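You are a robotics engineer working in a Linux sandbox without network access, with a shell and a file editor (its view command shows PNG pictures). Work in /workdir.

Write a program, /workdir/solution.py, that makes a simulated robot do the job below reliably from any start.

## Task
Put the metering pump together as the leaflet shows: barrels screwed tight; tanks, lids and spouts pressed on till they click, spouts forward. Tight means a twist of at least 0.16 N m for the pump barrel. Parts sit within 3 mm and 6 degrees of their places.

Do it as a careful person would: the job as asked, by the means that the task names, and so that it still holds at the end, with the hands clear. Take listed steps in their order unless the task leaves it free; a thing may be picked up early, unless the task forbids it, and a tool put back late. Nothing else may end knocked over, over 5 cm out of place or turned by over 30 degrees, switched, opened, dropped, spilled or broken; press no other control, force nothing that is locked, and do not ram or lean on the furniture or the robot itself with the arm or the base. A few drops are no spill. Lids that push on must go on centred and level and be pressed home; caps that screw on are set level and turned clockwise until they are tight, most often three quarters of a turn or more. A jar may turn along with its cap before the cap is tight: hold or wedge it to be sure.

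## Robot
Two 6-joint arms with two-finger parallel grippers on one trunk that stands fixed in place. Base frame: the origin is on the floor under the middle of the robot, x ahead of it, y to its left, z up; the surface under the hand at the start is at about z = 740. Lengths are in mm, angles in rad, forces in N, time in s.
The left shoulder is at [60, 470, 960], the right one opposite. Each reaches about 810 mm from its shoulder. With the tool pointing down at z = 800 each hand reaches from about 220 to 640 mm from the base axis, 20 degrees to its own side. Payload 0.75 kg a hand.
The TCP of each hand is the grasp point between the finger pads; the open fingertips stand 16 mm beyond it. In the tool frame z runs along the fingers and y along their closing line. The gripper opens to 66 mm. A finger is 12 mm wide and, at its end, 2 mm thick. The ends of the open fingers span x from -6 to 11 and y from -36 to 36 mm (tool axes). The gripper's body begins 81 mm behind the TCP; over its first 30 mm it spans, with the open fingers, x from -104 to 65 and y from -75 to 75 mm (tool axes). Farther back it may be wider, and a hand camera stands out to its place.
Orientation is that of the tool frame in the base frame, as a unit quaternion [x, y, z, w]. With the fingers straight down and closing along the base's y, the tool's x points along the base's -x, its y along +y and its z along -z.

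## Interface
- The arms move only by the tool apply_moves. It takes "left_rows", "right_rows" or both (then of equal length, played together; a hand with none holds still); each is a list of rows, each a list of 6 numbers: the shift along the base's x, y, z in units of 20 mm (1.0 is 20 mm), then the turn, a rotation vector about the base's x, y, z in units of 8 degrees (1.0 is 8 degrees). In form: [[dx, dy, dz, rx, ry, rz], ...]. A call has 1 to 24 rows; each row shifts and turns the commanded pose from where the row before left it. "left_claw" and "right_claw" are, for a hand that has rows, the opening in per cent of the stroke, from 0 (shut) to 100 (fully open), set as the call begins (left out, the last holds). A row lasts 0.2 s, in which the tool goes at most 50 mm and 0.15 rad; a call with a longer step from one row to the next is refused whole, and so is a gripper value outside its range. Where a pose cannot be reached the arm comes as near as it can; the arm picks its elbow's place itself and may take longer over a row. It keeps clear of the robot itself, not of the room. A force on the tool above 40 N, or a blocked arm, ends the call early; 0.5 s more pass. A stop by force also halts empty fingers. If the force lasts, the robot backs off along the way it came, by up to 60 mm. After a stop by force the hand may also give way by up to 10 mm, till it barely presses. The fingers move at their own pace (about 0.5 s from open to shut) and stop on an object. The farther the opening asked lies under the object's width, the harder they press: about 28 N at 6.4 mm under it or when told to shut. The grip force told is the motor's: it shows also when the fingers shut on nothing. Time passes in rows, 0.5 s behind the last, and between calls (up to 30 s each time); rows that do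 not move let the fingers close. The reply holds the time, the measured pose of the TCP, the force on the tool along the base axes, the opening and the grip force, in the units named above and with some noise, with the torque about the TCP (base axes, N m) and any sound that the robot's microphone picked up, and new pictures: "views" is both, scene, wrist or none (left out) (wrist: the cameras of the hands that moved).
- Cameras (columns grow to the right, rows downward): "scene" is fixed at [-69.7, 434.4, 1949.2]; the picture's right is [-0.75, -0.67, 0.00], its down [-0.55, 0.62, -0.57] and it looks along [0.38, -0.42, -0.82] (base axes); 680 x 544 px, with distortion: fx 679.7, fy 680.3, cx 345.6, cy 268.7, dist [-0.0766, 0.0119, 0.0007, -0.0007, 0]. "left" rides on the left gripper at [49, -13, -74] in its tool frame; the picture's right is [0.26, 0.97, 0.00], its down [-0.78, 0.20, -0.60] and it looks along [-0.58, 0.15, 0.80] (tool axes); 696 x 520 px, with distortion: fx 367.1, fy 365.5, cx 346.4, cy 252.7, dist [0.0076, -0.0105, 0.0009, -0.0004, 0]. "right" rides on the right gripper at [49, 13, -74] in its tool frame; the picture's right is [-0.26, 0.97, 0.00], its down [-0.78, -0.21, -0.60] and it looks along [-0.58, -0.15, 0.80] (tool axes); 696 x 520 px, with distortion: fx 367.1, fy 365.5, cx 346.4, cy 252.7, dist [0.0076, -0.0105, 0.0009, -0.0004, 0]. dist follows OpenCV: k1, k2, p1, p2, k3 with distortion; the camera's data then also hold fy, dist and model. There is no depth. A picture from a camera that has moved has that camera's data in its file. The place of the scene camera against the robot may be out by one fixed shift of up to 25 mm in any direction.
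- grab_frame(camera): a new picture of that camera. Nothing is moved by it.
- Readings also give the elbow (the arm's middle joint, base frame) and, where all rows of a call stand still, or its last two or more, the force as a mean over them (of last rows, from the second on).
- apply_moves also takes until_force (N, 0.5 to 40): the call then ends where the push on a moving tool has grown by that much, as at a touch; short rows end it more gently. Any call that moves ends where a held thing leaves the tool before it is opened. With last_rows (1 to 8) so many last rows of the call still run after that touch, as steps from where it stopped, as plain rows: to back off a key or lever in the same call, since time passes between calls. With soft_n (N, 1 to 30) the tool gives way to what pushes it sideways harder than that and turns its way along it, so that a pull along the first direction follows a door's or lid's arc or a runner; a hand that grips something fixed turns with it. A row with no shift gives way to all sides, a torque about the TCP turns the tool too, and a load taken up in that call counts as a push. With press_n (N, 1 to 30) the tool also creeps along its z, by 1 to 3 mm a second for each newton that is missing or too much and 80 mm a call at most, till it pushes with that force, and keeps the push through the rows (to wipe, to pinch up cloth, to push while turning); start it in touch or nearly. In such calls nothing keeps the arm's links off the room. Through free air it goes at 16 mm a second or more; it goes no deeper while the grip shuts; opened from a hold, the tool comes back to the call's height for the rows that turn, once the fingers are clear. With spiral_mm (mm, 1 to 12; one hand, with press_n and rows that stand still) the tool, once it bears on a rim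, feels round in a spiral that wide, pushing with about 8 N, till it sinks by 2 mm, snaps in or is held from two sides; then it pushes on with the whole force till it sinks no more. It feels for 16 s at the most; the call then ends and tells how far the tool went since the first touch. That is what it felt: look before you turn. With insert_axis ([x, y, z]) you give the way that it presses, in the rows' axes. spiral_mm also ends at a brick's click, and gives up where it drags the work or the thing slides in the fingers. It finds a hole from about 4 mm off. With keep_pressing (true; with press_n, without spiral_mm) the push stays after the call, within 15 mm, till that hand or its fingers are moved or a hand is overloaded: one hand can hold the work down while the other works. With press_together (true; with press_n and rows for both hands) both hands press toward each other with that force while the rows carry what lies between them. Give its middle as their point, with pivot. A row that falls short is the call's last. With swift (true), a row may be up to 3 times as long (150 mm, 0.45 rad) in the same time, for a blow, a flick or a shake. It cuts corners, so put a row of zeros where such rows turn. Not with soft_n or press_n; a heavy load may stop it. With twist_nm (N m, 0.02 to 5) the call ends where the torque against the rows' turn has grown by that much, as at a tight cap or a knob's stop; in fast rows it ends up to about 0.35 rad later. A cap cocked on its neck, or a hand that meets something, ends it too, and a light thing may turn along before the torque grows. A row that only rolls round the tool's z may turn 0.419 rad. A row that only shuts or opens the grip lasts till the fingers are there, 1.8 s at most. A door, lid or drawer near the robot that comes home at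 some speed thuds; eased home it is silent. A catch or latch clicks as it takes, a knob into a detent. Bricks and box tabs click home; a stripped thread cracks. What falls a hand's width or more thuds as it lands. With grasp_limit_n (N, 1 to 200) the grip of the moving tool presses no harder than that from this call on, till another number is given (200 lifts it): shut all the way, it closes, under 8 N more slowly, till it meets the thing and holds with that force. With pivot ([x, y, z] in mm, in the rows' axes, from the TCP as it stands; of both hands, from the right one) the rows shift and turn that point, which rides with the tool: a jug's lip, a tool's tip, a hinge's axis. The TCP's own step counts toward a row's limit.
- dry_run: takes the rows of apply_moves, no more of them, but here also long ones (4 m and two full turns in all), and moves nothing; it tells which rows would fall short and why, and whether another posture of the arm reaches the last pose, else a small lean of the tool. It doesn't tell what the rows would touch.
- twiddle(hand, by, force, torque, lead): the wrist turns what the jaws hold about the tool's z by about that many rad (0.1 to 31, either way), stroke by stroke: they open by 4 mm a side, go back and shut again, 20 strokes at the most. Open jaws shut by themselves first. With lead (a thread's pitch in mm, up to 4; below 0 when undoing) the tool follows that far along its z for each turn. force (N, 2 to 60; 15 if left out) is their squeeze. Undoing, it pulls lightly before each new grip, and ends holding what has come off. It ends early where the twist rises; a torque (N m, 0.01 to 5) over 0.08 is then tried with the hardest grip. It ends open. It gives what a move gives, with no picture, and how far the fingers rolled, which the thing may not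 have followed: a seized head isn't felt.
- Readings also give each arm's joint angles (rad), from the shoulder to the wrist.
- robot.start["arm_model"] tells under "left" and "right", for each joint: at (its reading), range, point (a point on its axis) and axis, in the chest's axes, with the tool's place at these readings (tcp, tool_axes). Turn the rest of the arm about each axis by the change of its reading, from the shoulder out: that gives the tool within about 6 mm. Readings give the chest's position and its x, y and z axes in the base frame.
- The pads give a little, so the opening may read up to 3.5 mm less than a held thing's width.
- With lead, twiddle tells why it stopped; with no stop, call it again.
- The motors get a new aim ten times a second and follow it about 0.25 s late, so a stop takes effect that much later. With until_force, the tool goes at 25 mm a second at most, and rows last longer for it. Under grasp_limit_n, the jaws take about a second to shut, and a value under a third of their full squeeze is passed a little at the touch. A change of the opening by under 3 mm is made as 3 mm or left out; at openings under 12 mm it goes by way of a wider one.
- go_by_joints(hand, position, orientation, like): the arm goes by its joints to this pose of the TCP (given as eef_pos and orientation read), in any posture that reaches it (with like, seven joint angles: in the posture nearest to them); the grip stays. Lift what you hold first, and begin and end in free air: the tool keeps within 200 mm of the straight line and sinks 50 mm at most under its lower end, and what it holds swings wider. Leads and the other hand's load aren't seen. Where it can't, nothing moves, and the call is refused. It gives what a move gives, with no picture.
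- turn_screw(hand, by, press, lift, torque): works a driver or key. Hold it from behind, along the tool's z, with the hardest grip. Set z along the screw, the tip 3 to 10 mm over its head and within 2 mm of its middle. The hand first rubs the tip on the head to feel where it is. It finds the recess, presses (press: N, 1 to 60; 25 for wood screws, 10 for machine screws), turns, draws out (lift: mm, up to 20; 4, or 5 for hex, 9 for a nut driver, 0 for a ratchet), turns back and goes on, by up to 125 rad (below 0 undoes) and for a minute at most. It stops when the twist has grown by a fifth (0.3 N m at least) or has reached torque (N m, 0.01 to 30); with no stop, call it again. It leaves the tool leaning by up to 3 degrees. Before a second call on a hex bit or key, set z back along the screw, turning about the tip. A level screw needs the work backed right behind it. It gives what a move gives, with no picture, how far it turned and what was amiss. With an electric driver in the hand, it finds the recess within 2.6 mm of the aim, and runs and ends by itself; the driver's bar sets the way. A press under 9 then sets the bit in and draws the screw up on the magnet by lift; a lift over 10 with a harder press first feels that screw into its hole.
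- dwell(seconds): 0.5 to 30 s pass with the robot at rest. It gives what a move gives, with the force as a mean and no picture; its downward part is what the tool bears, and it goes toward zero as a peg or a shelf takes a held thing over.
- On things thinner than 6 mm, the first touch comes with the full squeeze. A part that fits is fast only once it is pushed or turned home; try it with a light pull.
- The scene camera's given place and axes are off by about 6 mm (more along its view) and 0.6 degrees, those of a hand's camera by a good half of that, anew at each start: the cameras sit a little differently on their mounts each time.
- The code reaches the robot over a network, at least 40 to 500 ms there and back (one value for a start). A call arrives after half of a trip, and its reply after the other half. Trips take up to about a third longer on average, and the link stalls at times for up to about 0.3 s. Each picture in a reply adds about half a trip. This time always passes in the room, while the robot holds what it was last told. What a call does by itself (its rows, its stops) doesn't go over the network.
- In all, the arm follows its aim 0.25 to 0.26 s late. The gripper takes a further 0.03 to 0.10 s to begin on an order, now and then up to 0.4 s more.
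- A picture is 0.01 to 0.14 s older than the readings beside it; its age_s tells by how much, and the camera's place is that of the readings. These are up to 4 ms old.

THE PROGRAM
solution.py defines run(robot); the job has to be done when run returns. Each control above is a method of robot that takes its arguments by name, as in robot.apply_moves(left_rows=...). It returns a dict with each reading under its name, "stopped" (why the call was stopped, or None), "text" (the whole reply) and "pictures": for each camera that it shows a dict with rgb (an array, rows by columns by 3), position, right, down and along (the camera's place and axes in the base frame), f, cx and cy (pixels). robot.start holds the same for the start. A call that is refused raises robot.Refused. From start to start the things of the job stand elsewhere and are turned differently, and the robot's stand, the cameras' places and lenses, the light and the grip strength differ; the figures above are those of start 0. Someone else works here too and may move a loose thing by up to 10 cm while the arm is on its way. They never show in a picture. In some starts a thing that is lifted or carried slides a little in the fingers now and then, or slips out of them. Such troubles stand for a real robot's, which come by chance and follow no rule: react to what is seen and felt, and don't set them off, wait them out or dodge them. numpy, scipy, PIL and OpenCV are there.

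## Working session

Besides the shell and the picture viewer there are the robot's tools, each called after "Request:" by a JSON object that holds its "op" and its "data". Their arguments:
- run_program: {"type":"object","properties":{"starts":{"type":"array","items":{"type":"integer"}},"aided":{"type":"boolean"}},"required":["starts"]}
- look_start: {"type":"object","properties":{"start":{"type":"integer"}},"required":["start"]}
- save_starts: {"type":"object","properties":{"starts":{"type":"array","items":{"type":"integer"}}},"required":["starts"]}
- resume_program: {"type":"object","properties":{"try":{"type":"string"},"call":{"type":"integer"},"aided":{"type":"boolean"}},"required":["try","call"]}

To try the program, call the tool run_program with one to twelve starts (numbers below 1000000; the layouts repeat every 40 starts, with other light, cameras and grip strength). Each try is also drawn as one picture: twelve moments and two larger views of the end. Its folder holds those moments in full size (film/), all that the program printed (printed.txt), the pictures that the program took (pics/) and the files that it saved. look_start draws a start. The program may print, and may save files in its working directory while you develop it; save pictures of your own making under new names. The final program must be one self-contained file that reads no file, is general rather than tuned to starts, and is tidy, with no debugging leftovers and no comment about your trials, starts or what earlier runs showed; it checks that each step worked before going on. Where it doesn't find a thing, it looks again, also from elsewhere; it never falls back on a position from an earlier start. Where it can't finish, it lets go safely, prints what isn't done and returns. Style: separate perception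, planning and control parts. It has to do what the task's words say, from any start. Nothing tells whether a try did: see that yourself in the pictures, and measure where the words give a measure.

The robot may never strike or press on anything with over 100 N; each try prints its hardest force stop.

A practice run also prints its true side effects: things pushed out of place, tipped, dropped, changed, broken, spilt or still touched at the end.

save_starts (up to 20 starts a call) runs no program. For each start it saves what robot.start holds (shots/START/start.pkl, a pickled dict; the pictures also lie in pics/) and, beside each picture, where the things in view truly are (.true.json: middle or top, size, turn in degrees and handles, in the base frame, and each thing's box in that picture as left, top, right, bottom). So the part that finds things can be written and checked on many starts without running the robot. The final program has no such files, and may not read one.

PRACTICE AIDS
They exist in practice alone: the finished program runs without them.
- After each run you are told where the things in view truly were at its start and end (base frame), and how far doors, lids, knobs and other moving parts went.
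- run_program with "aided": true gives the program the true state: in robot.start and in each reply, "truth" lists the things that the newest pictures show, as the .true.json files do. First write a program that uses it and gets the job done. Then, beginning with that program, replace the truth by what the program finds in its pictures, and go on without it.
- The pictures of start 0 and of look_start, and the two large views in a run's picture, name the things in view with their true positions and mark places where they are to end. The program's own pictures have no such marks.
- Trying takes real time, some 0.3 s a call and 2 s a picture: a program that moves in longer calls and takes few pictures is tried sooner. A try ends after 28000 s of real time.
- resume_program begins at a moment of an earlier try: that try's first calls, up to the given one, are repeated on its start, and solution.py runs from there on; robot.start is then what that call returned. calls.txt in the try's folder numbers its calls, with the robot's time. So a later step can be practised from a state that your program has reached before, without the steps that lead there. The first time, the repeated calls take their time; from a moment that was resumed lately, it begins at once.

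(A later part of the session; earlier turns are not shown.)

Request:
{"op": "run_program", "data": {"starts": [161,162,163,164,165,166,167,168,169,170,171,172], "aided": false}}

```text
start 161: the program ran to its end; ended at 1779 s after 881 calls; force stops 0; side effects: none; picture: runs/040_start161/film.png
truly, at the start (base frame, mm): strainer middle [476.0, -345.0, 767.0], turned -99.0 degrees; piston middle [370.0, -300.0, 795.0], turned 90.0 degrees; strainer middle [421.0, -389.0, 767.0], turned 26.0 degrees; piston middle [370.0, -360.0, 795.0], turned 90.0 degrees; yoke middle [470.0, 230.0, 770.0], turned -90.0 degrees; resin tank middle [610.0, 109.0, 797.0], turned 116.0 degrees; tank lid middle [571.0, 197.0, 759.0], turned -21.0 degrees; pump barrel middle [393.0, 98.0, 779.0], turned 16.0 degrees; spout middle [391.0, 163.0, 785.0], turned -144.0 degrees; hardener tank middle [608.0, -416.0, 797.0], turned -96.0 degrees; tank lid middle [530.0, -374.0, 759.0], turned -91.0 degrees; pump barrel middle [632.0, -269.0, 779.0], turned 138.0 degrees; spout middle [543.0, 287.0, 785.0], turned 86.0 degrees; pump base middle [435.0, -100.0, 770.0], turned -90.0 degrees; green carrying board middle [470.0, -100.0, 751.0], turned -90.0 degrees
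truly, at the end (base frame, mm): piston middle [417.0, -55.0, 836.0], turned 104.0 degrees; piston middle [417.0, -145.0, 836.0], turned 122.0 degrees; yoke middle [416.0, -100.0, 885.0], turned -90.0 degrees; resin tank middle [487.0, -55.0, 827.0], turned 86.0 degrees; tank lid middle [487.0, -55.0, 878.0], turned -96.0 degrees; pump barrel middle [417.0, -55.0, 809.0], turned 76.0 degrees; spout middle [346.0, -80.0, 815.0], turned -90.0 degrees; hardener tank middle [487.0, -145.0, 828.0], turned -52.0 degrees; tank lid middle [487.0, -145.0, 878.0], turned -76.0 degrees; pump barrel middle [417.0, -145.0, 809.0], turned -166.0 degrees; spout middle [346.0, -121.0, 815.0], turned -90.0 degrees; teal t-shirt middle [707.0, 568.0, 786.0], its own corners (two of the hem, then the upper outer ends) [[712.0, 596.0, 786.0], [614.0, 558.0, 741.0], [690.0, 594.0, 741.0], [780.0, 449.0, 741.0]], the middle of its top edge [695.0, 539.0, 747.0], 12% lying open
The metering pump is assembled.

start 162: the program ran to its end; ended at 2009 s after 974 calls; force stops 0; side effects: none; picture: runs/040_start162/film.png
truly, at the start (base frame, mm): strainer middle [409.0, -164.0, 767.0], turned -113.0 degrees; piston middle [370.0, -150.0, 795.0], turned 90.0 degrees; strainer middle [614.0, -289.0, 767.0], turned 89.0 degrees; piston middle [370.0, -210.0, 795.0], turned 90.0 degrees; yoke middle [470.0, 380.0, 770.0], turned -90.0 degrees; resin tank middle [623.0, 222.0, 797.0], turned -147.0 degrees; tank lid middle [541.0, 389.0, 759.0], turned -13.0 degrees; pump barrel middle [398.0, 249.0, 779.0], turned 36.0 degrees; spout middle [364.0, 420.0, 785.0], turned -90.0 degrees; hardener tank middle [535.0, -118.0, 797.0], turned -46.0 degrees; tank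 lid middle [458.0, -339.0, 759.0], turned -51.0 degrees; pump barrel middle [509.0, -203.0, 779.0], turned -23.0 degrees; spout middle [385.0, 349.0, 785.0], turned 37.0 degrees; pump base middle [435.0, 50.0, 770.0], turned -90.0 degrees; green carrying board middle [470.0, 50.0, 751.0], turned -90.0 degrees
truly, at the end (base frame, mm): piston middle [417.0, 95.0, 836.0], turned 0.0 degrees; piston middle [417.0, 5.0, 836.0], turned 91.0 degrees; yoke middle [418.0, 50.0, 885.0], turned -90.0 degrees; resin tank middle [487.0, 95.0, 828.0], turned -162.0 degrees; tank lid middle [487.0, 95.0, 878.0], turned -28.0 degrees; pump barrel middle [417.0, 95.0, 809.0], turned 37.0 degrees; spout middle [346.0, 70.0, 815.0], turned -90.0 degrees; hardener tank middle [487.0, 5.0, 828.0], turned -61.0 degrees; tank lid middle [487.0, 5.0, 878.0], turned -127.0 degrees; pump barrel middle [417.0, 5.0, 809.0], turned 24.0 degrees; spout middle [346.0, 30.0, 815.0], turned -91.0 degrees
Setback: the strainer is no longer where it was.
The metering pump is assembled.

start 163: the program ran to its end; ended at 2228 s after 1093 calls; force stops 0; side effects: none; picture: runs/040_start163/film.png
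truly, at the start (base frame, mm): strainer middle [563.0, -119.0, 767.0], turned -152.0 degrees; piston middle [420.0, -150.0, 795.0], turned 90.0 degrees; strainer middle [564.0, -89.0, 767.0], turned -45.0 degrees; piston middle [420.0, -210.0, 795.0], turned 90.0 degrees; yoke middle [485.0, 374.0, 770.0], turned -95.0 degrees; resin tank middle [610.0, 260.0, 797.0], turned -90.0 degrees; tank lid middle [599.0, 380.0, 759.0], turned -112.0 degrees; pump barrel middle [407.0, 228.0, 779.0], turned 157.0 degrees; spout middle [694.0, 423.0, 785.0], turned 114.0 degrees; hardener tank middle [482.0, -219.0, 797.0], turned -51.0 degrees; tank lid middle [565.0, -262.0, 759.0], turned -152.0 degrees; pump barrel middle [486.0, -336.0, 779.0], turned -78.0 degrees; spout middle [402.0, 428.0, 785.0], turned -122.0 degrees; pump base middle [485.0, 50.0, 770.0], turned -90.0 degrees; green carrying board middle [520.0, 50.0, 751.0], turned -90.0 degrees
truly, at the end (base frame, mm): piston middle [467.0, 95.0, 836.0], turned -14.0 degrees; piston middle [467.0, 5.0, 836.0], turned 59.0 degrees; yoke middle [467.0, 50.0, 885.0], turned -90.0 degrees; resin tank middle [537.0, 95.0, 828.0], turned -105.0 degrees; tank lid middle [537.0, 95.0, 878.0], turned -176.0 degrees; pump barrel middle [467.0, 95.0, 809.0], turned 180.0 degrees; spout middle [396.0, 30.0, 815.0], turned -90.0 degrees; hardener tank middle [537.0, 5.0, 828.0], turned -127.0 degrees; tank lid middle [537.0, 5.0, 878.0], turned 146.0 degrees; pump barrel middle [467.0, 5.0, 809.0], turned -63.0 degrees; spout middle [396.0, 70.0, 815.0], turned -90.0 degrees
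Setback: the spout has slid in the fingers.
The metering pump is assembled.

start 164: the program ran to its end; ended at 2028 s after 1001 calls; force stops 0; side effects: none; picture: runs/040_start164/film.png
truly, at the start (base frame, mm): strainer middle [555.0, -265.0, 767.0], turned 143.0 degrees; piston middle [370.0, -100.0, 795.0], turned 90.0 degrees; strainer middle [594.0, -256.0, 767.0], turned 145.0 degrees; piston middle [370.0, -160.0, 795.0], turned 90.0 degrees; yoke middle [529.0, 481.0, 770.0], turned -48.0 degrees; resin tank middle [400.0, 273.0, 797.0], turned -27.0 degrees; tank lid middle [557.0, 346.0, 759.0], turned 78.0 degrees; pump barrel middle [686.0, 292.0, 757.0], turned 85.0 degrees; spout middle [396.0, 494.0, 785.0], turned -108.0 degrees; hardener tank middle [615.0, -63.0, 797.0], turned -28.0 degrees; tank lid middle [649.0, -199.0, 756.0], turned 131.0 degrees; pump barrel middle [563.0, -202.0, 779.0], turned 71.0 degrees; spout middle [440.0, 345.0, 785.0], turned 98.0 degrees; pump base middle [435.0, 100.0, 770.0], turned -90.0 degrees; green carrying board middle [470.0, 100.0, 751.0], turned -90.0 degrees
truly, at the end (base frame, mm): piston middle [417.0, 145.0, 836.0], turned 89.0 degrees; piston middle [417.0, 55.0, 836.0], turned 149.0 degrees; yoke middle [417.0, 100.0, 885.0], turned -90.0 degrees; resin tank middle [487.0, 145.0, 828.0], turned -27.0 degrees; tank lid middle [487.0, 145.0, 878.0], turned 48.0 degrees; pump barrel middle [417.0, 145.0, 809.0], turned 44.0 degrees; spout middle [346.0, 121.0, 815.0], turned -90.0 degrees; hardener tank middle [488.0, 55.0, 828.0], turned -10.0 degrees; tank lid middle [488.0, 55.0, 878.0], turned 149.0 degrees; pump barrel middle [418.0, 55.0, 809.0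], turned 127.0 degrees; spout middle [346.0, 80.0, 815.0], turned -90.0 degrees
The metering pump is assembled.

start 165: the program ran to its end; ended at 1750 s after 934 calls; force stops 0; side effects: none; picture: runs/040_start165/film.png
truly, at the start (base frame, mm): strainer middle [395.0, -67.0, 767.0], turned -76.0 degrees; piston middle [320.0, -50.0, 795.0], turned 90.0 degrees; strainer middle [457.0, -234.0, 767.0], turned -53.0 degrees; piston middle [320.0, -110.0, 795.0], turned 90.0 degrees; yoke middle [452.0, 451.0, 770.0], turned -19.0 degrees; resin tank middle [559.0, 363.0, 797.0], turned -156.0 degrees; tank lid middle [563.0, 480.0, 759.0], turned -4.0 degrees; pump barrel middle [416.0, 327.0, 779.0], turned 138.0 degrees; spout middle [346.0, 531.0, 785.0], turned -113.0 degrees; hardener tank middle [399.0, -179.0, 797.0], turned -55.0 degrees; tank lid middle [542.0, -205.0, 759.0], turned -85.0 degrees; pump barrel middle [382.0, -105.0, 779.0], turned -4.0 degrees; spout middle [341.0, 380.0, 785.0], turned -40.0 degrees; pump base middle [385.0, 150.0, 770.0], turned -90.0 degrees; green carrying board middle [420.0, 150.0, 751.0], turned -90.0 degrees
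truly, at the end (base frame, mm): piston middle [367.0, 195.0, 836.0], turned 105.0 degrees; piston middle [367.0, 105.0, 836.0], turned 86.0 degrees; yoke middle [367.0, 150.0, 885.0], turned -91.0 degrees; resin tank middle [437.0, 195.0, 828.0], turned 170.0 degrees; tank lid middle [437.0, 195.0, 878.0], turned -49.0 degrees; pump barrel middle [367.0, 195.0, 809.0], turned 138.0 degrees; spout middle [296.0, 171.0, 815.0], turned -90.0 degrees; hardener tank middle [437.0, 105.0, 828.0], turned -160.0 degrees; tank lid middle [437.0, 105.0, 878.0], turned 35.0 degrees; pump barrel middle [367.0, 105.0, 809.0], turned 91.0 degrees; spout middle [296.0, 130.0, 815.0], turned -90.0 degrees
Setback: the red barrel is no longer where it was.
Setback: the left arm was stopped (stopped in row 11 (left hand): the held thing left the tool; the commanded pose is now the measured one).
Setback: the resin tank slipped out of the fingers.
Setback: the yoke has slid in the fingers.
The metering pump is assembled.

start 166: the program ran to its end; ended at 2294 s after 1089 calls; force stops 0; side effects: none; picture: runs/040_start166/film.png
truly, at the start (base frame, mm): strainer middle [649.0, -234.0, 767.0], turned -20.0 degrees; piston middle [420.0, -250.0, 795.0], turned 90.0 degrees; strainer middle [709.0, -261.0, 746.0], turned 91.0 degrees; piston middle [420.0, -310.0, 795.0], turned 90.0 degrees; yoke middle [676.0, 321.0, 770.0], turned -93.0 degrees; resin tank middle [609.0, 148.0, 797.0], turned -170.0 degrees; tank lid middle [509.0, 292.0, 759.0], turned 107.0 degrees; pump barrel middle [424.0, 148.0, 779.0], turned 58.0 degrees; spout middle [408.0, 301.0, 785.0], turned -170.0 degrees; hardener tank middle [654.0, -411.0, 797.0], turned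 101.0 degrees; tank lid middle [517.0, -325.0, 759.0], turned 24.0 degrees; pump barrel middle [552.0, -445.0, 779.0], turned -51.0 degrees; spout middle [473.0, 218.0, 785.0], turned 82.0 degrees; pump base middle [485.0, -50.0, 770.0], turned -90.0 degrees; green carrying board middle [520.0, -50.0, 751.0], turned -90.0 degrees
truly, at the end (base frame, mm): piston middle [467.0, -5.0, 836.0], turned 150.0 degrees; piston middle [467.0, -95.0, 836.0], turned 105.0 degrees; yoke middle [468.0, -50.0, 885.0], turned -90.0 degrees; resin tank middle [537.0, -5.0, 828.0], turned -152.0 degrees; tank lid middle [537.0, -5.0, 878.0], turned 167.0 degrees; pump barrel middle [467.0, -5.0, 809.0], turned 103.0 degrees; spout middle [396.0, -70.0, 815.0], turned -89.0 degrees; hardener tank middle [537.0, -95.0, 828.0], turned 130.0 degrees; tank lid middle [537.0, -95.0, 878.0], turned 38.0 degrees; pump barrel middle [467.0, -95.0, 809.0], turned 27.0 degrees; spout middle [396.0, -29.0, 815.0], turned -91.0 degrees
Setback: the fingers did not shut on the strainer.
Setback: the right arm was stopped (stopped in row 4 (right hand): the held thing left the tool; the commanded pose is now the measured one).
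Setback: the strainer slipped out of the fingers.
Setback: the fingers did not shut on the strainer.
Setback: the fingers did not shut on the strainer.
The metering pump is assembled.

start 167: the program ran to its end; ended at 1728 s after 876 calls; force stops 0; side effects: none; picture: runs/040_start167/film.png
truly, at the start (base frame, mm): strainer middle [546.0, -376.0, 767.0], turned -170.0 degrees; piston middle [420.0, -200.0, 795.0], turned 90.0 degrees; strainer middle [515.0, -136.0, 767.0], turned 125.0 degrees; piston middle [420.0, -260.0, 795.0], turned 90.0 degrees; yoke middle [520.0, 368.0, 770.0], turned -74.0 degrees; resin tank middle [630.0, 188.0, 797.0], turned 96.0 degrees; tank lid middle [642.0, 397.0, 759.0], turned 52.0 degrees; pump barrel middle [518.0, 177.0, 779.0], turned -44.0 degrees; spout middle [668.0, 316.0, 785.0], turned -76.0 degrees; hardener tank middle [625.0, -179.0, 797.0], turned -104.0 degrees; tank lid middle [602.0, -348.0, 759.0], turned -178.0 degrees; pump barrel middle [531.0, -297.0, 779.0], turned 172.0 degrees; spout middle [491.0, 256.0, 785.0], turned 25.0 degrees; pump base middle [485.0, 0.0, 770.0], turned -90.0 degrees; green carrying board middle [520.0, 0.0, 751.0], turned -90.0 degrees
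truly, at the end (base frame, mm): piston middle [467.0, 44.0, 836.0], turned 147.0 degrees; piston middle [466.0, -46.0, 836.0], turned 104.0 degrees; yoke middle [466.0, -1.0, 885.0], turned -90.0 degrees; resin tank middle [537.0, 44.0, 828.0], turned 65.0 degrees; tank lid middle [537.0, 44.0, 878.0], turned 6.0 degrees; pump barrel middle [467.0, 44.0, 809.0], turned -30.0 degrees; spout middle [395.0, -21.0, 815.0], turned -91.0 degrees; hardener tank middle [536.0, -46.0, 828.0], turned -89.0 degrees; tank lid middle [536.0, -46.0, 878.0], turned -103.0 degrees; pump barrel middle [466.0, -46.0, 809.0], turned -137.0 degrees; spout middle [395.0, 20.0, 815.0], turned -90.0 degrees
The metering pump is assembled.

start 168: the program ran to its end; ended at 4765 s after 2686 calls; force stops 1, the hardest at 40 N; side effects: none; picture: runs/040_start168/film.png
truly, at the start (base frame, mm): strainer middle [586.0, -241.0, 767.0], turned -167.0 degrees; piston middle [520.0, -250.0, 795.0], turned 90.0 degrees; strainer middle [657.0, -402.0, 767.0], turned -49.0 degrees; piston middle [520.0, -310.0, 795.0], turned 90.0 degrees; yoke middle [734.0, 344.0, 770.0], turned 167.0 degrees; resin tank middle [543.0, 153.0, 797.0], turned -144.0 degrees; tank lid middle [604.0, 247.0, 759.0], turned -127.0 degrees; pump barrel middle [725.0, 147.0, 779.0], turned 52.0 degrees; spout middle [768.0, 217.0, 785.0], turned 100.0 degrees; hardener tank middle [609.0, -309.0, 797.0], turned 36.0 degrees; tank lid middle [581.0, -386.0, 759.0], turned 171.0 degrees; pump barrel middle [772.0, -303.0, 779.0], turned -44.0 degrees; spout middle [594.0, 328.0, 785.0], turned -120.0 degrees; pump base middle [585.0, -50.0, 770.0], turned -90.0 degrees; green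 carrying board middle [620.0, -50.0, 751.0], turned -90.0 degrees
truly, at the end (base frame, mm): piston middle [564.0, -97.0, 836.0], turned 74.0 degrees; yoke middle [565.0, -52.0, 885.0], turned 89.0 degrees; resin tank middle [636.0, -9.0, 828.0], turned 95.0 degrees; tank lid middle [636.0, -9.0, 878.0], turned 142.0 degrees; pump barrel middle [566.0, -7.0, 809.0], turned 62.0 degrees; spout middle [768.0, 217.0, 785.0], turned 100.0 degrees; hardener tank middle [634.0, -99.0, 828.0], turned 19.0 degrees; tank lid middle [634.0, -99.0, 878.0], turned 124.0 degrees; spout middle [596.0, 126.0, 785.0], turned -60.0 degrees
Setback: the strainer has slid in the fingers.
Setback: the strainer has slid in the fingers.
Setback: the strainer has slid in the fingers.
Setback: the spout has slid in the fingers.
Setback: the spout has slid in the fingers.
Setback: the spout has slid in the fingers.
Not mounted: spout, spout.

start 169: the program ran to its end; ended at 1945 s after 1052 calls; force stops 0; side effects: none; picture: runs/040_start169/film.png
truly, at the start (base frame, mm): strainer middle [493.0, -216.0, 767.0], turned -179.0 degrees; piston middle [470.0, -250.0, 795.0], turned 90.0 degrees; strainer middle [504.0, -397.0, 767.0], turned -29.0 degrees; piston middle [470.0, -310.0, 795.0], turned 90.0 degrees; yoke middle [579.0, 312.0, 770.0], turned -84.0 degrees; resin tank middle [681.0, 122.0, 797.0], turned -21.0 degrees; tank lid middle [707.0, 323.0, 759.0], turned -11.0 degrees; pump barrel middle [514.0, 122.0, 779.0], turned 59.0 degrees; spout middle [464.0, 320.0, 785.0], turned -90.0 degrees; hardener tank middle [593.0, -313.0, 797.0], turned 175.0 degrees; tank lid middle [630.0, -382.0, 759.0], turned 176.0 degrees; pump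 barrel middle [715.0, -389.0, 779.0], turned -172.0 degrees; spout middle [511.0, 246.0, 785.0], turned -172.0 degrees; pump base middle [535.0, -50.0, 770.0], turned -90.0 degrees; green carrying board middle [570.0, -50.0, 751.0], turned -90.0 degrees
truly, at the end (base frame, mm): piston middle [517.0, -6.0, 836.0], turned 44.0 degrees; piston middle [517.0, -96.0, 836.0], turned 103.0 degrees; yoke middle [517.0, -51.0, 885.0], turned -90.0 degrees; resin tank middle [587.0, -6.0, 828.0], turned -36.0 degrees; tank lid middle [587.0, -6.0, 878.0], turned -10.0 degrees; pump barrel middle [517.0, -6.0, 809.0], turned 44.0 degrees; spout middle [446.0, -30.0, 815.0], turned -90.0 degrees; hardener tank middle [587.0, -96.0, 828.0], turned 160.0 degrees; tank lid middle [587.0, -96.0, 878.0], turned 175.0 degrees; pump barrel middle [517.0, -96.0, 809.0], turned -84.0 degrees; spout middle [446.0, -71.0, 815.0], turned -90.0 degrees
Setback: the strainer is no longer where it was.
Setback: the spout has slid in the fingers.
The metering pump is assembled.

start 170: the program ran to its end; ended at 1974 s after 1074 calls; force stops 1, the hardest at 40 N; side effects: none; picture: runs/040_start170/film.png
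truly, at the start (base frame, mm): strainer middle [421.0, -465.0, 767.0], turned -1.0 degrees; piston middle [370.0, -300.0, 795.0], turned 90.0 degrees; strainer middle [497.0, -380.0, 767.0], turned -77.0 degrees; piston middle [370.0, -360.0, 795.0], turned 90.0 degrees; yoke middle [477.0, 200.0, 770.0], turned 101.0 degrees; resin tank middle [632.0, 92.0, 797.0], turned 140.0 degrees; tank lid middle [591.0, 240.0, 759.0], turned -9.0 degrees; pump barrel middle [354.0, 77.0, 779.0], turned -168.0 degrees; spout middle [381.0, 269.0, 785.0], turned -63.0 degrees; hardener tank middle [718.0, -420.0, 762.0], turned 93.0 degrees; tank lid middle [490.0, -264.0, 759.0], turned 62.0 degrees; pump barrel middle [680.0, -267.0, 755.0], turned -85.0 degrees; spout middle [386.0, 135.0, 785.0], turned -74.0 degrees; pump base middle [435.0, -100.0, 770.0], turned -90.0 degrees; green carrying board middle [470.0, -100.0, 751.0], turned -90.0 degrees
truly, at the end (base frame, mm): piston middle [416.0, -55.0, 836.0], turned 118.0 degrees; piston middle [417.0, -145.0, 836.0], turned 122.0 degrees; yoke middle [416.0, -100.0, 885.0], turned 90.0 degrees; resin tank middle [486.0, -55.0, 828.0], turned 110.0 degrees; tank lid middle [486.0, -55.0, 878.0], turned 22.0 degrees; pump barrel middle [416.0, -55.0, 809.0], turned 179.0 degrees; spout middle [345.0, -80.0, 815.0], turned -90.0 degrees; hardener tank middle [487.0, -145.0, 828.0], turned 146.0 degrees; tank lid middle [487.0, -145.0, 878.0], turned 62.0 degrees; pump barrel middle [417.0, -145.0, 809.0], turned -13.0 degrees; spout middle [346.0, -121.0, 815.0], turned -89.0 degrees; teal t-shirt middle [707.0, 568.0, 786.0], its own corners (two of the hem, then the upper outer ends) [[712.0, 596.0, 786.0],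 [614.0, 558.0, 741.0], [690.0, 594.0, 741.0], [780.0, 449.0, 741.0]], the middle of its top edge [695.0, 539.0, 747.0], 12% lying open
Setback: the right arm was stopped (stopped in row 4 (right hand): the held thing left the tool; the commanded pose is now the measured one).
Setback: the blue barrel slipped out of the fingers.
Setback: the spout has slid in the fingers.
The metering pump is assembled.

start 171: the program ran to its end; ended at 2063 s after 1107 calls; force stops 0; side effects: none; picture: runs/040_start171/film.png
truly, at the start (base frame, mm): strainer middle [535.0, -241.0, 767.0], turned -155.0 degrees; piston middle [370.0, -300.0, 795.0], turned 90.0 degrees; strainer middle [419.0, -279.0, 767.0], turned 93.0 degrees; piston middle [370.0, -360.0, 795.0], turned 90.0 degrees; yoke middle [453.0, 258.0, 770.0], turned -114.0 degrees; resin tank middle [592.0, 89.0, 797.0], turned -145.0 degrees; tank lid middle [560.0, 210.0, 759.0], turned 90.0 degrees; pump barrel middle [502.0, 86.0, 779.0], turned 111.0 degrees; spout middle [564.0, 284.0, 785.0], turned 49.0 degrees; hardener tank middle [435.0, -375.0, 797.0], turned 116.0 degrees; tank lid middle [573.0, -476.0, 759.0], turned -16.0 degrees; pump barrel middle [684.0, -371.0, 755.0], turned 98.0 degrees; spout middle [360.0, 114.0, 785.0], turned -12.0 degrees; pump base middle [435.0, -100.0, 770.0], turned -90.0 degrees; green carrying board middle [470.0, -100.0, 751.0], turned -90.0 degrees
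truly, at the end (base frame, mm): piston middle [417.0, -56.0, 836.0], turned 104.0 degrees; piston middle [416.0, -146.0, 836.0], turned 121.0 degrees; yoke middle [417.0, -101.0, 885.0], turned 90.0 degrees; resin tank middle [487.0, -56.0, 828.0], turned -145.0 degrees; tank lid middle [487.0, -56.0, 878.0], turned -12.0 degrees; pump barrel middle [417.0, -56.0, 809.0], turned 117.0 degrees; spout middle [346.0, -80.0, 815.0], turned -90.0 degrees; hardener tank middle [486.0, -146.0, 828.0], turned 131.0 degrees; tank lid middle [486.0, -146.0, 878.0], turned 14.0 degrees; pump barrel middle [416.0, -146.0, 809.0], turned -157.0 degrees; spout middle [345.0, -121.0, 815.0], turned -90.0 degrees; teal t-shirt middle [707.0, 568.0, 786.0], its own corners (two of the hem, then the upper outer ends) [[712.0, 596.0, 786.0], [614.0, 558.0, 741.0], [690.0, 594.0, 741.0], [780.0, 449.0, 741.0]], the middle of its top edge [695.0, 539.0, 747.0], 12% lying open
The metering pump is assembled.

start 172: the program ran to its end; ended at 1814 s after 896 calls; force stops 0; side effects: none; picture: runs/040_start172/film.png
truly, at the start (base frame, mm): strainer middle [462.0, -171.0, 767.0], turned 161.0 degrees; piston middle [370.0, -150.0, 795.0], turned 90.0 degrees; strainer middle [545.0, -197.0, 767.0], turned -130.0 degrees; piston middle [370.0, -210.0, 795.0], turned 90.0 degrees; yoke middle [470.0, 380.0, 770.0], turned -90.0 degrees; resin tank middle [631.0, 240.0, 797.0], turned -114.0 degrees; tank lid middle [624.0, 333.0, 759.0], turned -163.0 degrees; pump barrel middle [547.0, 228.0, 779.0], turned -144.0 degrees; spout middle [415.0, 371.0, 785.0], turned 174.0 degrees; hardener tank middle [489.0, -224.0, 797.0], turned -161.0 degrees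; tank lid middle [638.0, -280.0, 759.0], turned -71.0 degrees; pump barrel middle [599.0, -92.0, 779.0], turned -139.0 degrees; spout middle [352.0, 285.0, 785.0], turned -75.0 degrees; pump base middle [435.0, 50.0, 770.0], turned -90.0 degrees; green carrying board middle [470.0, 50.0, 751.0], turned -90.0 degrees
truly, at the end (base frame, mm): piston middle [417.0, 95.0, 836.0], turned 149.0 degrees; piston middle [417.0, 4.0, 836.0], turned 105.0 degrees; yoke middle [416.0, 49.0, 885.0], turned -90.0 degrees; resin tank middle [487.0, 95.0, 828.0], turned -145.0 degrees; tank lid middle [487.0, 95.0, 878.0], turned -161.0 degrees; pump barrel middle [417.0, 95.0, 809.0], turned -144.0 degrees; spout middle [346.0, 29.0, 815.0], turned -90.0 degrees; hardener tank middle [487.0, 5.0, 828.0], turned -115.0 degrees; tank lid middle [487.0, 5.0, 878.0], turned -41.0 degrees; pump barrel middle [417.0, 5.0, 809.0], turned -122.0 degrees; spout middle [346.0, 70.0, 815.0], turned -90.0 degrees
Setback: the blue lid has slid in the fingers.
The metering pump is assembled.
```

View /workdir/runs/040_start168/film.png

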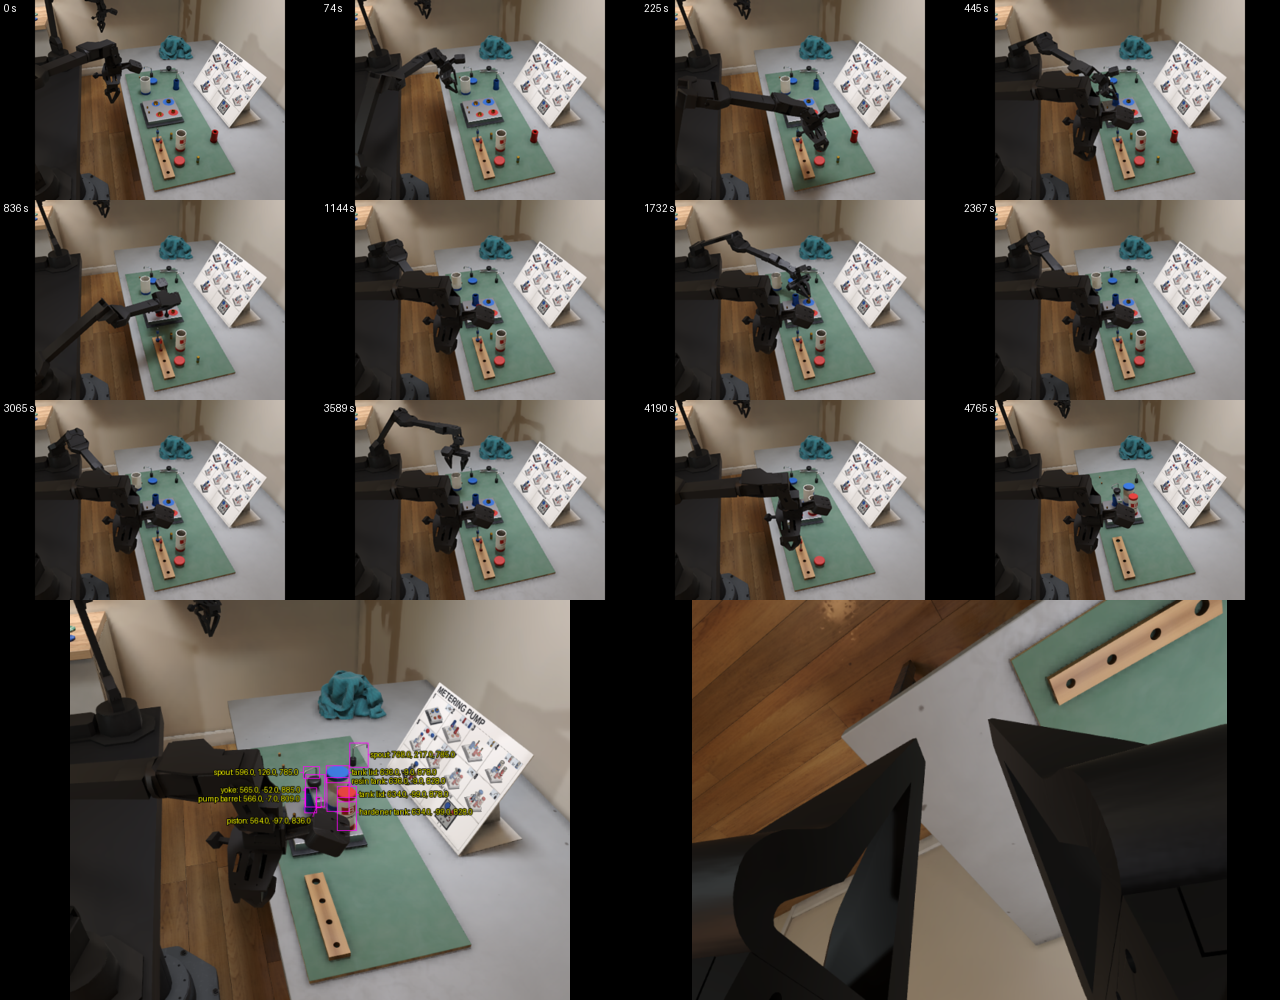

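```bash
cd /workdir && cat runs/040_start168/printed.txt; ls runs/040_start168; wc -l runs/040_start168/calls.txt; ls runs/040_start168/pics | wc -l; cat src/k_job.py
```

```text
Setback: the strainer has slid in the fingers.
Setback: the strainer has slid in the fingers.
Setback: the strainer has slid in the fingers.
Setback: the spout has slid in the fingers.
Setback: the spout has slid in the fingers.
Setback: the spout has slid in the fingers.
Not mounted: spout, spout.
calls.txt
film
film.png
pics
printed.txt
solution.py
2686 runs/040_start168/calls.txt
970
from j_fitter import *
# =============================================================================================
# The job
# =============================================================================================

MOST_LEGS, MOST_SETBACKS, MOST_DEAD_ENDS, TRIES_WITH_ONE_GRASP = 140, 35, 7, 4


class Job:
    def __init__(self, robot):
        self.world = World()
        self.hands = Hands(robot, self.world)
        self.lookout = Lookout(robot, self.hands, self.world)
        self.fitter = Fitter(self.hands, self.world)
        self.goal, self.tries, self.visit = None, 0, None

    def assemble(self):
        """Works through the leaflet, one leg of one part's way at a time."""
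        self.lookout.survey()
        setbacks, dead_ends, troubled = 0, 0, False
        for _ in range(MOST_LEGS):
            trace('leg') #dev
            try:
                if troubled:
                    troubled = False
                    self.hands.get_clear()
                self._take_stock()
                if not self.world.open_steps():
                    return self.lookout.check_pump()
                if self.hands.part:
                    self._put_down()
                else:
                    self._pick_up()
                dead_ends = 0
            except Trouble as trouble:
                print(f"Setback: {trouble}.")
                trace('TROUBLE', trouble) #dev
                setbacks, troubled = setbacks + 1, True
                if self.visit:
                    self.visit.arm.failed.append(self.visit.tool)
                else:
                    dead_ends += 1
                if setbacks > MOST_SETBACKS or dead_ends > MOST_DEAD_ENDS:
                    raise

    def _take_stock(self):
        self.visit = None
        if self.world.base_astray:
            self.lookout.find_base_again()
        if self.hands.part and self.hands.part.kind.family == "lid":
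            return      # pressing it on will also bring its tank home
        for arm in self.hands.arms:
            while arm.pops:
                self.world.loosen(arm.pops.pop()[:3, 3])

    def _choose(self):
        """The part to move next and its way. The seat that is harder to reach is filled first."""
        world, arms = self.world, self.hands.arms
        tasks = world.open_steps()[0]
        self.lookout.find_missing([part for part in world.parts if part.last is not None
                                   or any(part.kind is kind for kind, _ in tasks)])
        middle = np.mean([arm.kinematics.shoulder[1, 3] for arm in arms]) - world.base[1, 3]
        first = -1 if tasks[0][0] is SPOUT or middle < 0 else 1
        kind, side = min(tasks, key=lambda task: -first * task[1])
        parts = [part for part in world.loose_parts() if part.kind is kind]
        if not parts:
            raise Trouble(f"the {kind.name} was not found")
        parts = [part for part in parts if np.linalg.norm((part.pose - world.seat(kind, side))[:3, 3]) < 15] or parts
        seat = seat_station(world, parts[0], side)
        options = [(part, way) for part in parts if (way := plan_way(arms, world, part, seat))]
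        options = options or [option for part in parts if (option := plan_room(arms, world, part, seat))]
        if not options:
            for part in parts:
                part.lose()
            raise Trouble(f"the {kind.name} cannot be brought to its place")
        return min(options, key=lambda option: option[1].cost)

    def _pick_up(self):
        part, way = self._choose()
        trace('=====', part.kind.name, way.visits[-1].station.side, round(way.cost, 1), [(v.arm.hand, round(math.degrees(math.atan2(-v.grasp.tool[2, 0], -v.grasp.tool[2, 2]))), v.grasp.width, v.pose[:3, 3].astype(int).tolist()) for v in way.visits]) #dev
        self.goal, self.tries = way.visits[-1].station, 0
        self.visit = way.visits[0]
        self.lookout.inspect(part, self.visit)
        if not self.world.may_hold(part, part.pose):
            return self.hands.take(part, self.visit)
        seat = way.visits[-1]
        self.hands.grip(part, replace(seat, pose=pose(part.pose[:3, 3], seat.pose[:3, :3])))
        self.fitter.leave(seat, inserted=True)

    def _put_down(self):
        """Leaves the held part at its goal or on the way there; at any rest if that has failed too often."""
        hands, world, way = self.hands, self.world, None
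        held = hands.arm, hands.grasp
        self.tries += 1
        if self.goal and self.tries <= TRIES_WITH_ONE_GRASP:
            goal = self.goal if self.goal.side is None else seat_station(world, hands.part, self.goal.side)
            way = plan_way(hands.arms, world, hands.part, goal, held)
        way = way or plan_rest(hands.arms, world, hands.part, hands.held_pose[:3, 3], held)
        if not way:
            self.visit, name = hands.visit_back(), hands.part.kind.name
            self.fitter.leave(self.visit)
            raise Trouble(f"there was no place within reach for the {name} but the one that it came from")
        trace('  --> ', way.visits[1].station.side, way.visits[1].pose[:3, 3], round(way.cost, 1)) #dev
        self.visit = way.visits[1]
        self.fitter.leave(self.visit)

    def finish(self):
        """Sets down what is still held, takes the hands away and tells what is not done."""
        self.goal = None
        for _ in range(4):
            try:
                self.hands.get_clear()
                if self.hands.part:
                    self._put_down()
                self.hands.park()
                break
            except Trouble as trouble:
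                print(f"Setback: {trouble}.")
        missing = [kind.name for step in self.world.open_steps() for kind, _ in step]
        print(f"Not mounted: {', '.join(missing)}." if missing else "The metering pump is assembled.")


def run(robot):
    job = Job(robot)
    trace('job', job) #dev
    try:
        job.assemble()
    except Trouble as trouble:
        print(f"Giving up: {trouble}.")
    finally:
        job.finish()
```

```bash
cd /workdir && cat src/j_fitter.py
```

```text
from i_lookout import *
# =============================================================================================
# Control: fitting parts
# =============================================================================================

SEEK = ((0, 0), (0, 0), (1, 0), (-1, 0), (0, 0.9), (0, -0.9), (2, 0), (-2, 0), (1.2, 1.5), (-1.2, -1.5))    # mm
STROKE_STEP, MOST_STROKES = math.radians(10), 60
STALL_TORQUE = 0.13         # N m at the wrist's last joint; a barrel that runs free seldom takes as much
SPOUT_PLAY = math.radians(4)


@dataclass
class Socket:
    where: object           # gives the part's pose when it is home, from the newest poses of the supports
    supports: list          # parts that make the socket; none if the base does
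    entry: float
    catch: float


class Fitter:
    """Brings the held part home in its socket, or sets it down."""

    def __init__(self, hands, world):
        self.hands, self.world = hands, world

    @property
    def arm(self):
        return self.hands.arm

    def _height(self, goal):
        return self.hands.held_pose[2, 3] - goal[2, 3]

    def _tool_over(self, goal, shift):
        return shifted(goal, shift) @ self.hands.grasp.tool

    def leave(self, visit, inserted=False):
        """Leaves the held part at a station, in whose socket it may stand already."""
        part, side, world = self.hands.part, visit.station.side, self.world
        kind = part.kind
        if side is None:
            return self._set_down(part, visit)
        spin = pose(R=rot_z(yaw_of(visit.pose) - yaw_of(world.seat(kind, side))))
        socket = Socket(lambda: world.seat(kind, side) @ spin, world.supports(kind, side), kind.entry, kind.catch)
        if not inserted:
            self._insert(visit, socket)
        elif kind.family == "barrel":
            self._locate(self.arm.view, socket, 1.5)
        self._fasten(socket.where(), side)

    def _fasten(self, goal, side):
        """Screws or presses home the held part, which stands in its socket, and checks that it has stayed there."""
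        part, family = self.hands.part, self.hands.part.kind.family
        work = self._click if family in CLICKING else self._sink if family in RESTING else self._screw
        if not work(goal):
            raise Trouble(f"the {part.kind.name} did not go home")
        part.side, had_clicked, part.shaken = side, part.shaken, False
        if family != "barrel":
            self._ease()
        self.hands.let_go(goal)
        if part.kind is SPOUT:
            self._check_spout(part)
        elif family in RESTING:
            self._check_seated(part)
        elif family in CLICKING and self._clicks() + had_clicked > 0:
            self.arm.pops.clear()

    def _set_down(self, part, visit):
        hands, arm = self.hands, self.arm
        hands.travel(arm, arm.kinematics.solve(shifted(visit.tool, Z * 32)))
        self._watch(visit)
        arm.glide(self._tool_over(visit.pose, Z * 12))
        arm.glide(self._tool_over(visit.pose, Z * 5), step=3)
        self._lower(visit.pose, 0)
        self._ease()
        hands.let_go(hands.held_pose)
        if tilt_of(part.pose) > 0.1 or abs(part.pose[2, 3] - visit.pose[2, 3]) > 6:
            part.lose()     # it may have rolled or tipped over

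    def _watch(self, visit):
        view = self.hands.watch()
        change = difference(self.hands.grasp.tool, visit.grasp.tool)
        if np.linalg.norm(change[3:]) > 0.1 or np.linalg.norm(change[:3]) > 6:
            raise Trouble(f"the {self.hands.part.kind.name} has slid in the fingers")
        return view

    def _locate(self, view, socket, doubt):
        """Sees where the socket is, as this arm has it."""
        world, held = self.world, [(self.hands.part.kind.shape, self.hands.held_pose)]
        start = world.base if doubt < 1 else pose(world.base[:3, 3] * [1, 1, 0], rot_z(yaw_of(world.base)))
        base = fit_base(view, start, world.bodies()[1:] + held, doubt)
        if base is None:
            world.base_astray = True
            raise Trouble("the pump base is no longer where it was")
        world.move_base(base)
        for support in socket.supports:
            wobble = doubt if support.kind.family == "piston" else 0.5
            fit, _ = refit(view, support, world.bodies(support) + held, [wobble, wobble, 0.3], wobble / 1.5)
            if fit.share > 0.3:
                support.pose = fit.pose

    def _insert(self, visit, socket):
        """Looks at a socket from aside and from above, then finds it with the part's foot."""
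        hands, arm, world = self.hands, self.arm, self.world
        lift = Z * visit.station.lift
        supports = [support.body for support in socket.supports] or world.bodies()[:1]
        aside = socket_viewpoint(arm.kinematics, arm.view, shifted(visit.tool, lift), arm.opening, hands.load, supports,
                                 world.bodies(), move(visit.pose, Z * socket.entry))
        trace('   aside', (aside - visit.tool)[:3, 3]) #dev
        hands.travel(arm, arm.kinematics.solve(aside))
        self._locate(self._watch(visit), socket, 1.5)
        hover = self._tool_over(socket.where(), lift)
        arm.glide(shifted(hover, Z * max(aside[2, 3] - hover[2, 3], 10)), step=15)
        arm.glide(hover)
        self._locate(self._watch(visit), socket, 0.6)
        if lift[2] > socket.entry + 20:
            arm.settle(self._tool_over(socket.where(), lift), hands.hold[:3, 3], 1.2)
        out = unit(-arm.tool[:3, 0] * [1, 1, 0])
        inside = max((socket.entry + socket.catch) / 2 + 0.4, socket.entry - 5)
        for ahead, across in SEEK:
            goal, arm.heard = socket.where(), ""
            start = self._tool_over(goal, Z * (socket.entry + 2.5) + ahead * out + across * np.cross(Z, out))
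            arm.glide(start, step=5)
            arm.settle(start, hands.hold[:3, 3], 0.4)
            if self._lower(goal, socket.entry) < inside:
                return
            self._locate(view := self._watch(visit), socket, 0.6)
            if world.may_hold(hands.part, hands.held_pose):
                return
            if abs(self._height(socket.where()) - socket.entry) < 2.5:
                hands.measure_hold(view, socket.where()[2, 3] + socket.entry, 0.4)
            trace('   missed', (hands.held_pose - socket.where())[:3, 3]) #dev
            arm.rise(5)
        raise Trouble(f"the {hands.part.kind.name} did not go in")

    def _lower(self, goal, entry):
        """Lowers the held part till something bears it; gives its height over the goal."""
        arm, wanted = self.arm, self._height(goal)
        while wanted > -10:
            step = 5 if 9 < wanted < entry - 6 else 2
            arm.advance(-Z * step)
            wanted -= step
            lag = self._height(goal) - wanted
            trace(f'    lower {wanted:.1f}', (self.hands.held_pose - goal)[:3, 3], arm.force, arm.heard) #dev
            if lag > 6.5 or (lag > 2.5 and arm.force[2] > 6):
                break
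        self.hands.check_grip()
        return self._height(goal)

    def _press(self, goal, limit, done):
        """Presses down harder and harder, up to a force, till something is done."""
        arm = self.arm
        tool = arm.kinematics.tool(arm.wanted)
        for force in range(4, 48, 4):
            if done() or arm.force[2] > limit or self._height(goal) < -5:
                break
            arm.press(tool, -Z * force)
            trace(f'    press {force}', (self.hands.held_pose - goal)[:3, 3], arm.force, arm.heard) #dev
        else:
            force = 44
        for way in (X, Y, -X, -Y, 0 * Z):
            if done():
                break
            arm.press(shifted(tool, 2 * way), -Z * max(force - 8, 0))
            trace(f'    wiggle', (self.hands.held_pose - goal)[:3, 3], arm.force, arm.heard) #dev

    def _ease(self):
        self.arm.press(self.arm.tool, -Z * 2)

    def _sink(self, goal):
        """Presses on a held part that has no catch; gives whether it has sunk to its place.

        One that sticks on its way down is lowered on once it has come free.
        """
        arm, start = self.arm, self._height(goal)

        def freed():
            return 5 < self._height(goal) < start - 3

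        for _ in range(6):
            with contextlib.suppress(Trouble):
                self._press(goal, 18, lambda: self._height(goal) < 2 or freed())
            if not freed():
                break
            wanted = arm.kinematics.tool(arm.wanted)
            arm.press(shifted(wanted, Z * (arm.tool - wanted)[2, 3]), 0 * Z)
            start = self._lower(goal, self.hands.part.kind.entry)
        return self._height(goal) < 4.5

    def _clicks(self):
        """How often a catch was heard to take, less how often one was heard to let go."""
        return self.arm.heard.count("snap") - len(self.arm.pops)

    def _click(self, goal):
        """Presses on the held part; gives whether it has clicked.

        A tank can come off its catch under its lid, and then has to click once more.
        """
        arm, part = self.arm, self.hands.part
        with contextlib.suppress(Trouble):
            self._press(goal, 29, lambda: "snap" in arm.heard if part.kind is SPOUT else self._clicks() > 0)
        return "snap" in arm.heard or part.shaken

    def _swing(self, goal, grasp):
        """The least and the greatest turn of the hand about the barrel at which it can hold it."""
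        kinematics, space, ends = self.arm.kinematics, Space(self.world.bodies()), []
        for way in (-1, 1):
            turn, last = 0.0, kinematics.solve(goal @ grasp.tool)
            while abs(turn) < 2.0:
                tool = goal @ pose(R=rot_z(turn + way * STROKE_STEP / 2)) @ grasp.tool
                q = kinematics.solve(np.array([tool, shifted(tool, 6 * Z)]))
                planned = way < 0 and -turn < LEAST_SWING
                if not (in_range(q, RESERVE / 2).all() and np.abs(q - last).max() < 0.4):
                    break
                if not planned and (straightness(q).max() > 0.35
                                    or np.isinf(crowding_cost(kinematics, space, [(tool, grasp.opening)]))):
                    break
                turn, last = turn + way * STROKE_STEP / 2, q[0]
            ends.append(turn)
        return ends

    def _turning(self, goal, height, end):
        """Postures for the hand to turn about a barrel that stands at a height, from where it is."""
        now = self.arm.kinematics.tool(self.arm.wanted) @ self.hands.hold
        start = wrap(yaw_of(now) - yaw_of(goal))
        turns = np.linspace(start, end, int(abs(end - start) / STROKE_STEP + 1.5) + 1)[1:]
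        poses = shifted(goal, Z * max(height, 0)) @ np.array([pose(R=rot_z(turn)) for turn in turns])
        return self.arm.kinematics.solve(poses @ self.hands.grasp.tool)

    def _stroke(self, goal, height, start, end):
        """Turns the held barrel clockwise. Gives its new height by the thread, and whether it would not turn on."""
        arm = self.arm
        while start > end + 0.01:
            turn = min(start - end, (3 if height > 0.3 else 2) * STROKE_STEP)
            start, height = start - turn, height - THREAD_PITCH * turn / (2 * math.pi)
            try:
                arm.follow(self._turning(goal, height, start), push=-Z * 3 * (height > 4), touching=True, rest=0)
            except Trouble:
                trace('    stroke stopped', arm.force) #dev
                return height, True
            torque = -arm.tool[:3, 2] @ arm.kinematics.shoulder[:3, :3] @ arm.torque
            trace(f'    turn {(4.7 - height) * 240:.0f} torque {torque:.2f}', (self.hands.held_pose - goal)[:3, 3], arm.force, arm.opening, arm.heard) #dev
            if torque > STALL_TORQUE and height < 0.5:
                return height, True
        return height, False

    def _grip_anew(self, goal, height, turn):
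        """Takes the open hand round a barrel and shuts it; gives whether it holds the barrel again."""
        arm, grasp = self.arm, self.hands.grasp
        try:
            way = self._turning(goal, height, turn)
            arm.follow(way)
            tool = arm.kinematics.tool(way[-1])
            if np.linalg.norm((tool - arm.tool)[:3, 3]) > 2.2:
                arm.settle(tool, grasp.pads, 1.5)
            trace('    regrip', difference(arm.tool, tool) * [1, 1, 1, 57, 57, 57]) #dev
            arm.set_opening(0)
        except Trouble:
            trace('    regrip stopped', arm.force) #dev
            return False
        return abs(arm.opening - grasp.width) < 4

    def _screw(self, goal):
        """Turns a barrel clockwise, stroke by stroke, till the fingers slip on it; gives whether it is tight.

        For that it has to be past the end of its thread, to stall three times running and to stand on the plate.
        If no stall is felt, one more full turn makes sure.
        """
        hands, arm, kind = self.hands, self.arm, self.hands.part.kind
        height, turn, stalls, holding = min(self._height(goal) + 1.5, kind.catch), 0.0, 0, True
        low, high = self._swing(goal, hands.grasp)
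        for _ in range(MOST_STROKES):
            if holding:
                height, stalled = self._stroke(goal, height, turn, low)
                stalls = stalls + 1 if stalled else 0
            arm.set_opening(hands.grasp.opening)
            if height < 0.5: arm.look() #dev
            tight = holding and height < (0 if stalls >= 3 else -THREAD_PITCH)
            if tight or not holding:
                seen = Part(kind, shifted(goal, Z * max(height, 0)))
                fit, merit = refit(arm.look(), seen, self.world.bodies(), [1, 1, 3], 0.7)
                if merit is not None and merit < 0.15 and not holding:
                    return False
                if fit.pose[2, 3] > seen.pose[2, 3] + 1.6:
                    height = fit.pose[2, 3] - goal[2, 3]
                elif tight:
                    return True
            if hands.grasp is not hands.taken.grasp:
                hands.grasp = hands.taken.grasp
                low, high = self._swing(goal, hands.grasp)
            high = high if holding else max(high - STROKE_STEP, 0)
            turn = min(high, low + 1.0) if stalls else high
            holding = self._grip_anew(goal, height, turn)
        return False

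    def _check_seated(self, part):
        fit, merit = refit(self.arm.look(), part, self.world.bodies(part), 2, 2)
        if (merit is None or merit < 0.25) and (view := self.hands.look_at(self.arm, part.centre, 220, 0, 25)):
            fit, merit = refit(view, part, self.world.bodies(part), 2, 2)
        if merit is not None and (merit < 0.12 or merit > 0.3 and np.linalg.norm((fit.pose - part.pose)[:3, 3]) > 3.5):
            part.lose()
            raise Trouble(f"the {part.kind.name} did not stay in its place")

    def _check_spout(self, part):
        views = [self.arm.look()] + [view for turn, pitch in ((0, -25), (-40, 0), (40, 0))
                                     if (view := self.hands.look_at(self.arm, part.centre, 230, turn, pitch))]
        fit = fit_turn(views, part, self.world.bodies(part))
        turn = difference(fit.pose, part.pose)[5]
        trace('   spout turn', round(math.degrees(turn), 1), round(fit.share, 2), round(fit.found), len(views)) #dev
        if fit.share > 0.35 and abs(turn) > SPOUT_PLAY:
            part.pose, part.side = part.pose @ pose(R=rot_z(turn)), None
            raise Trouble("the spout does not point forward")
```

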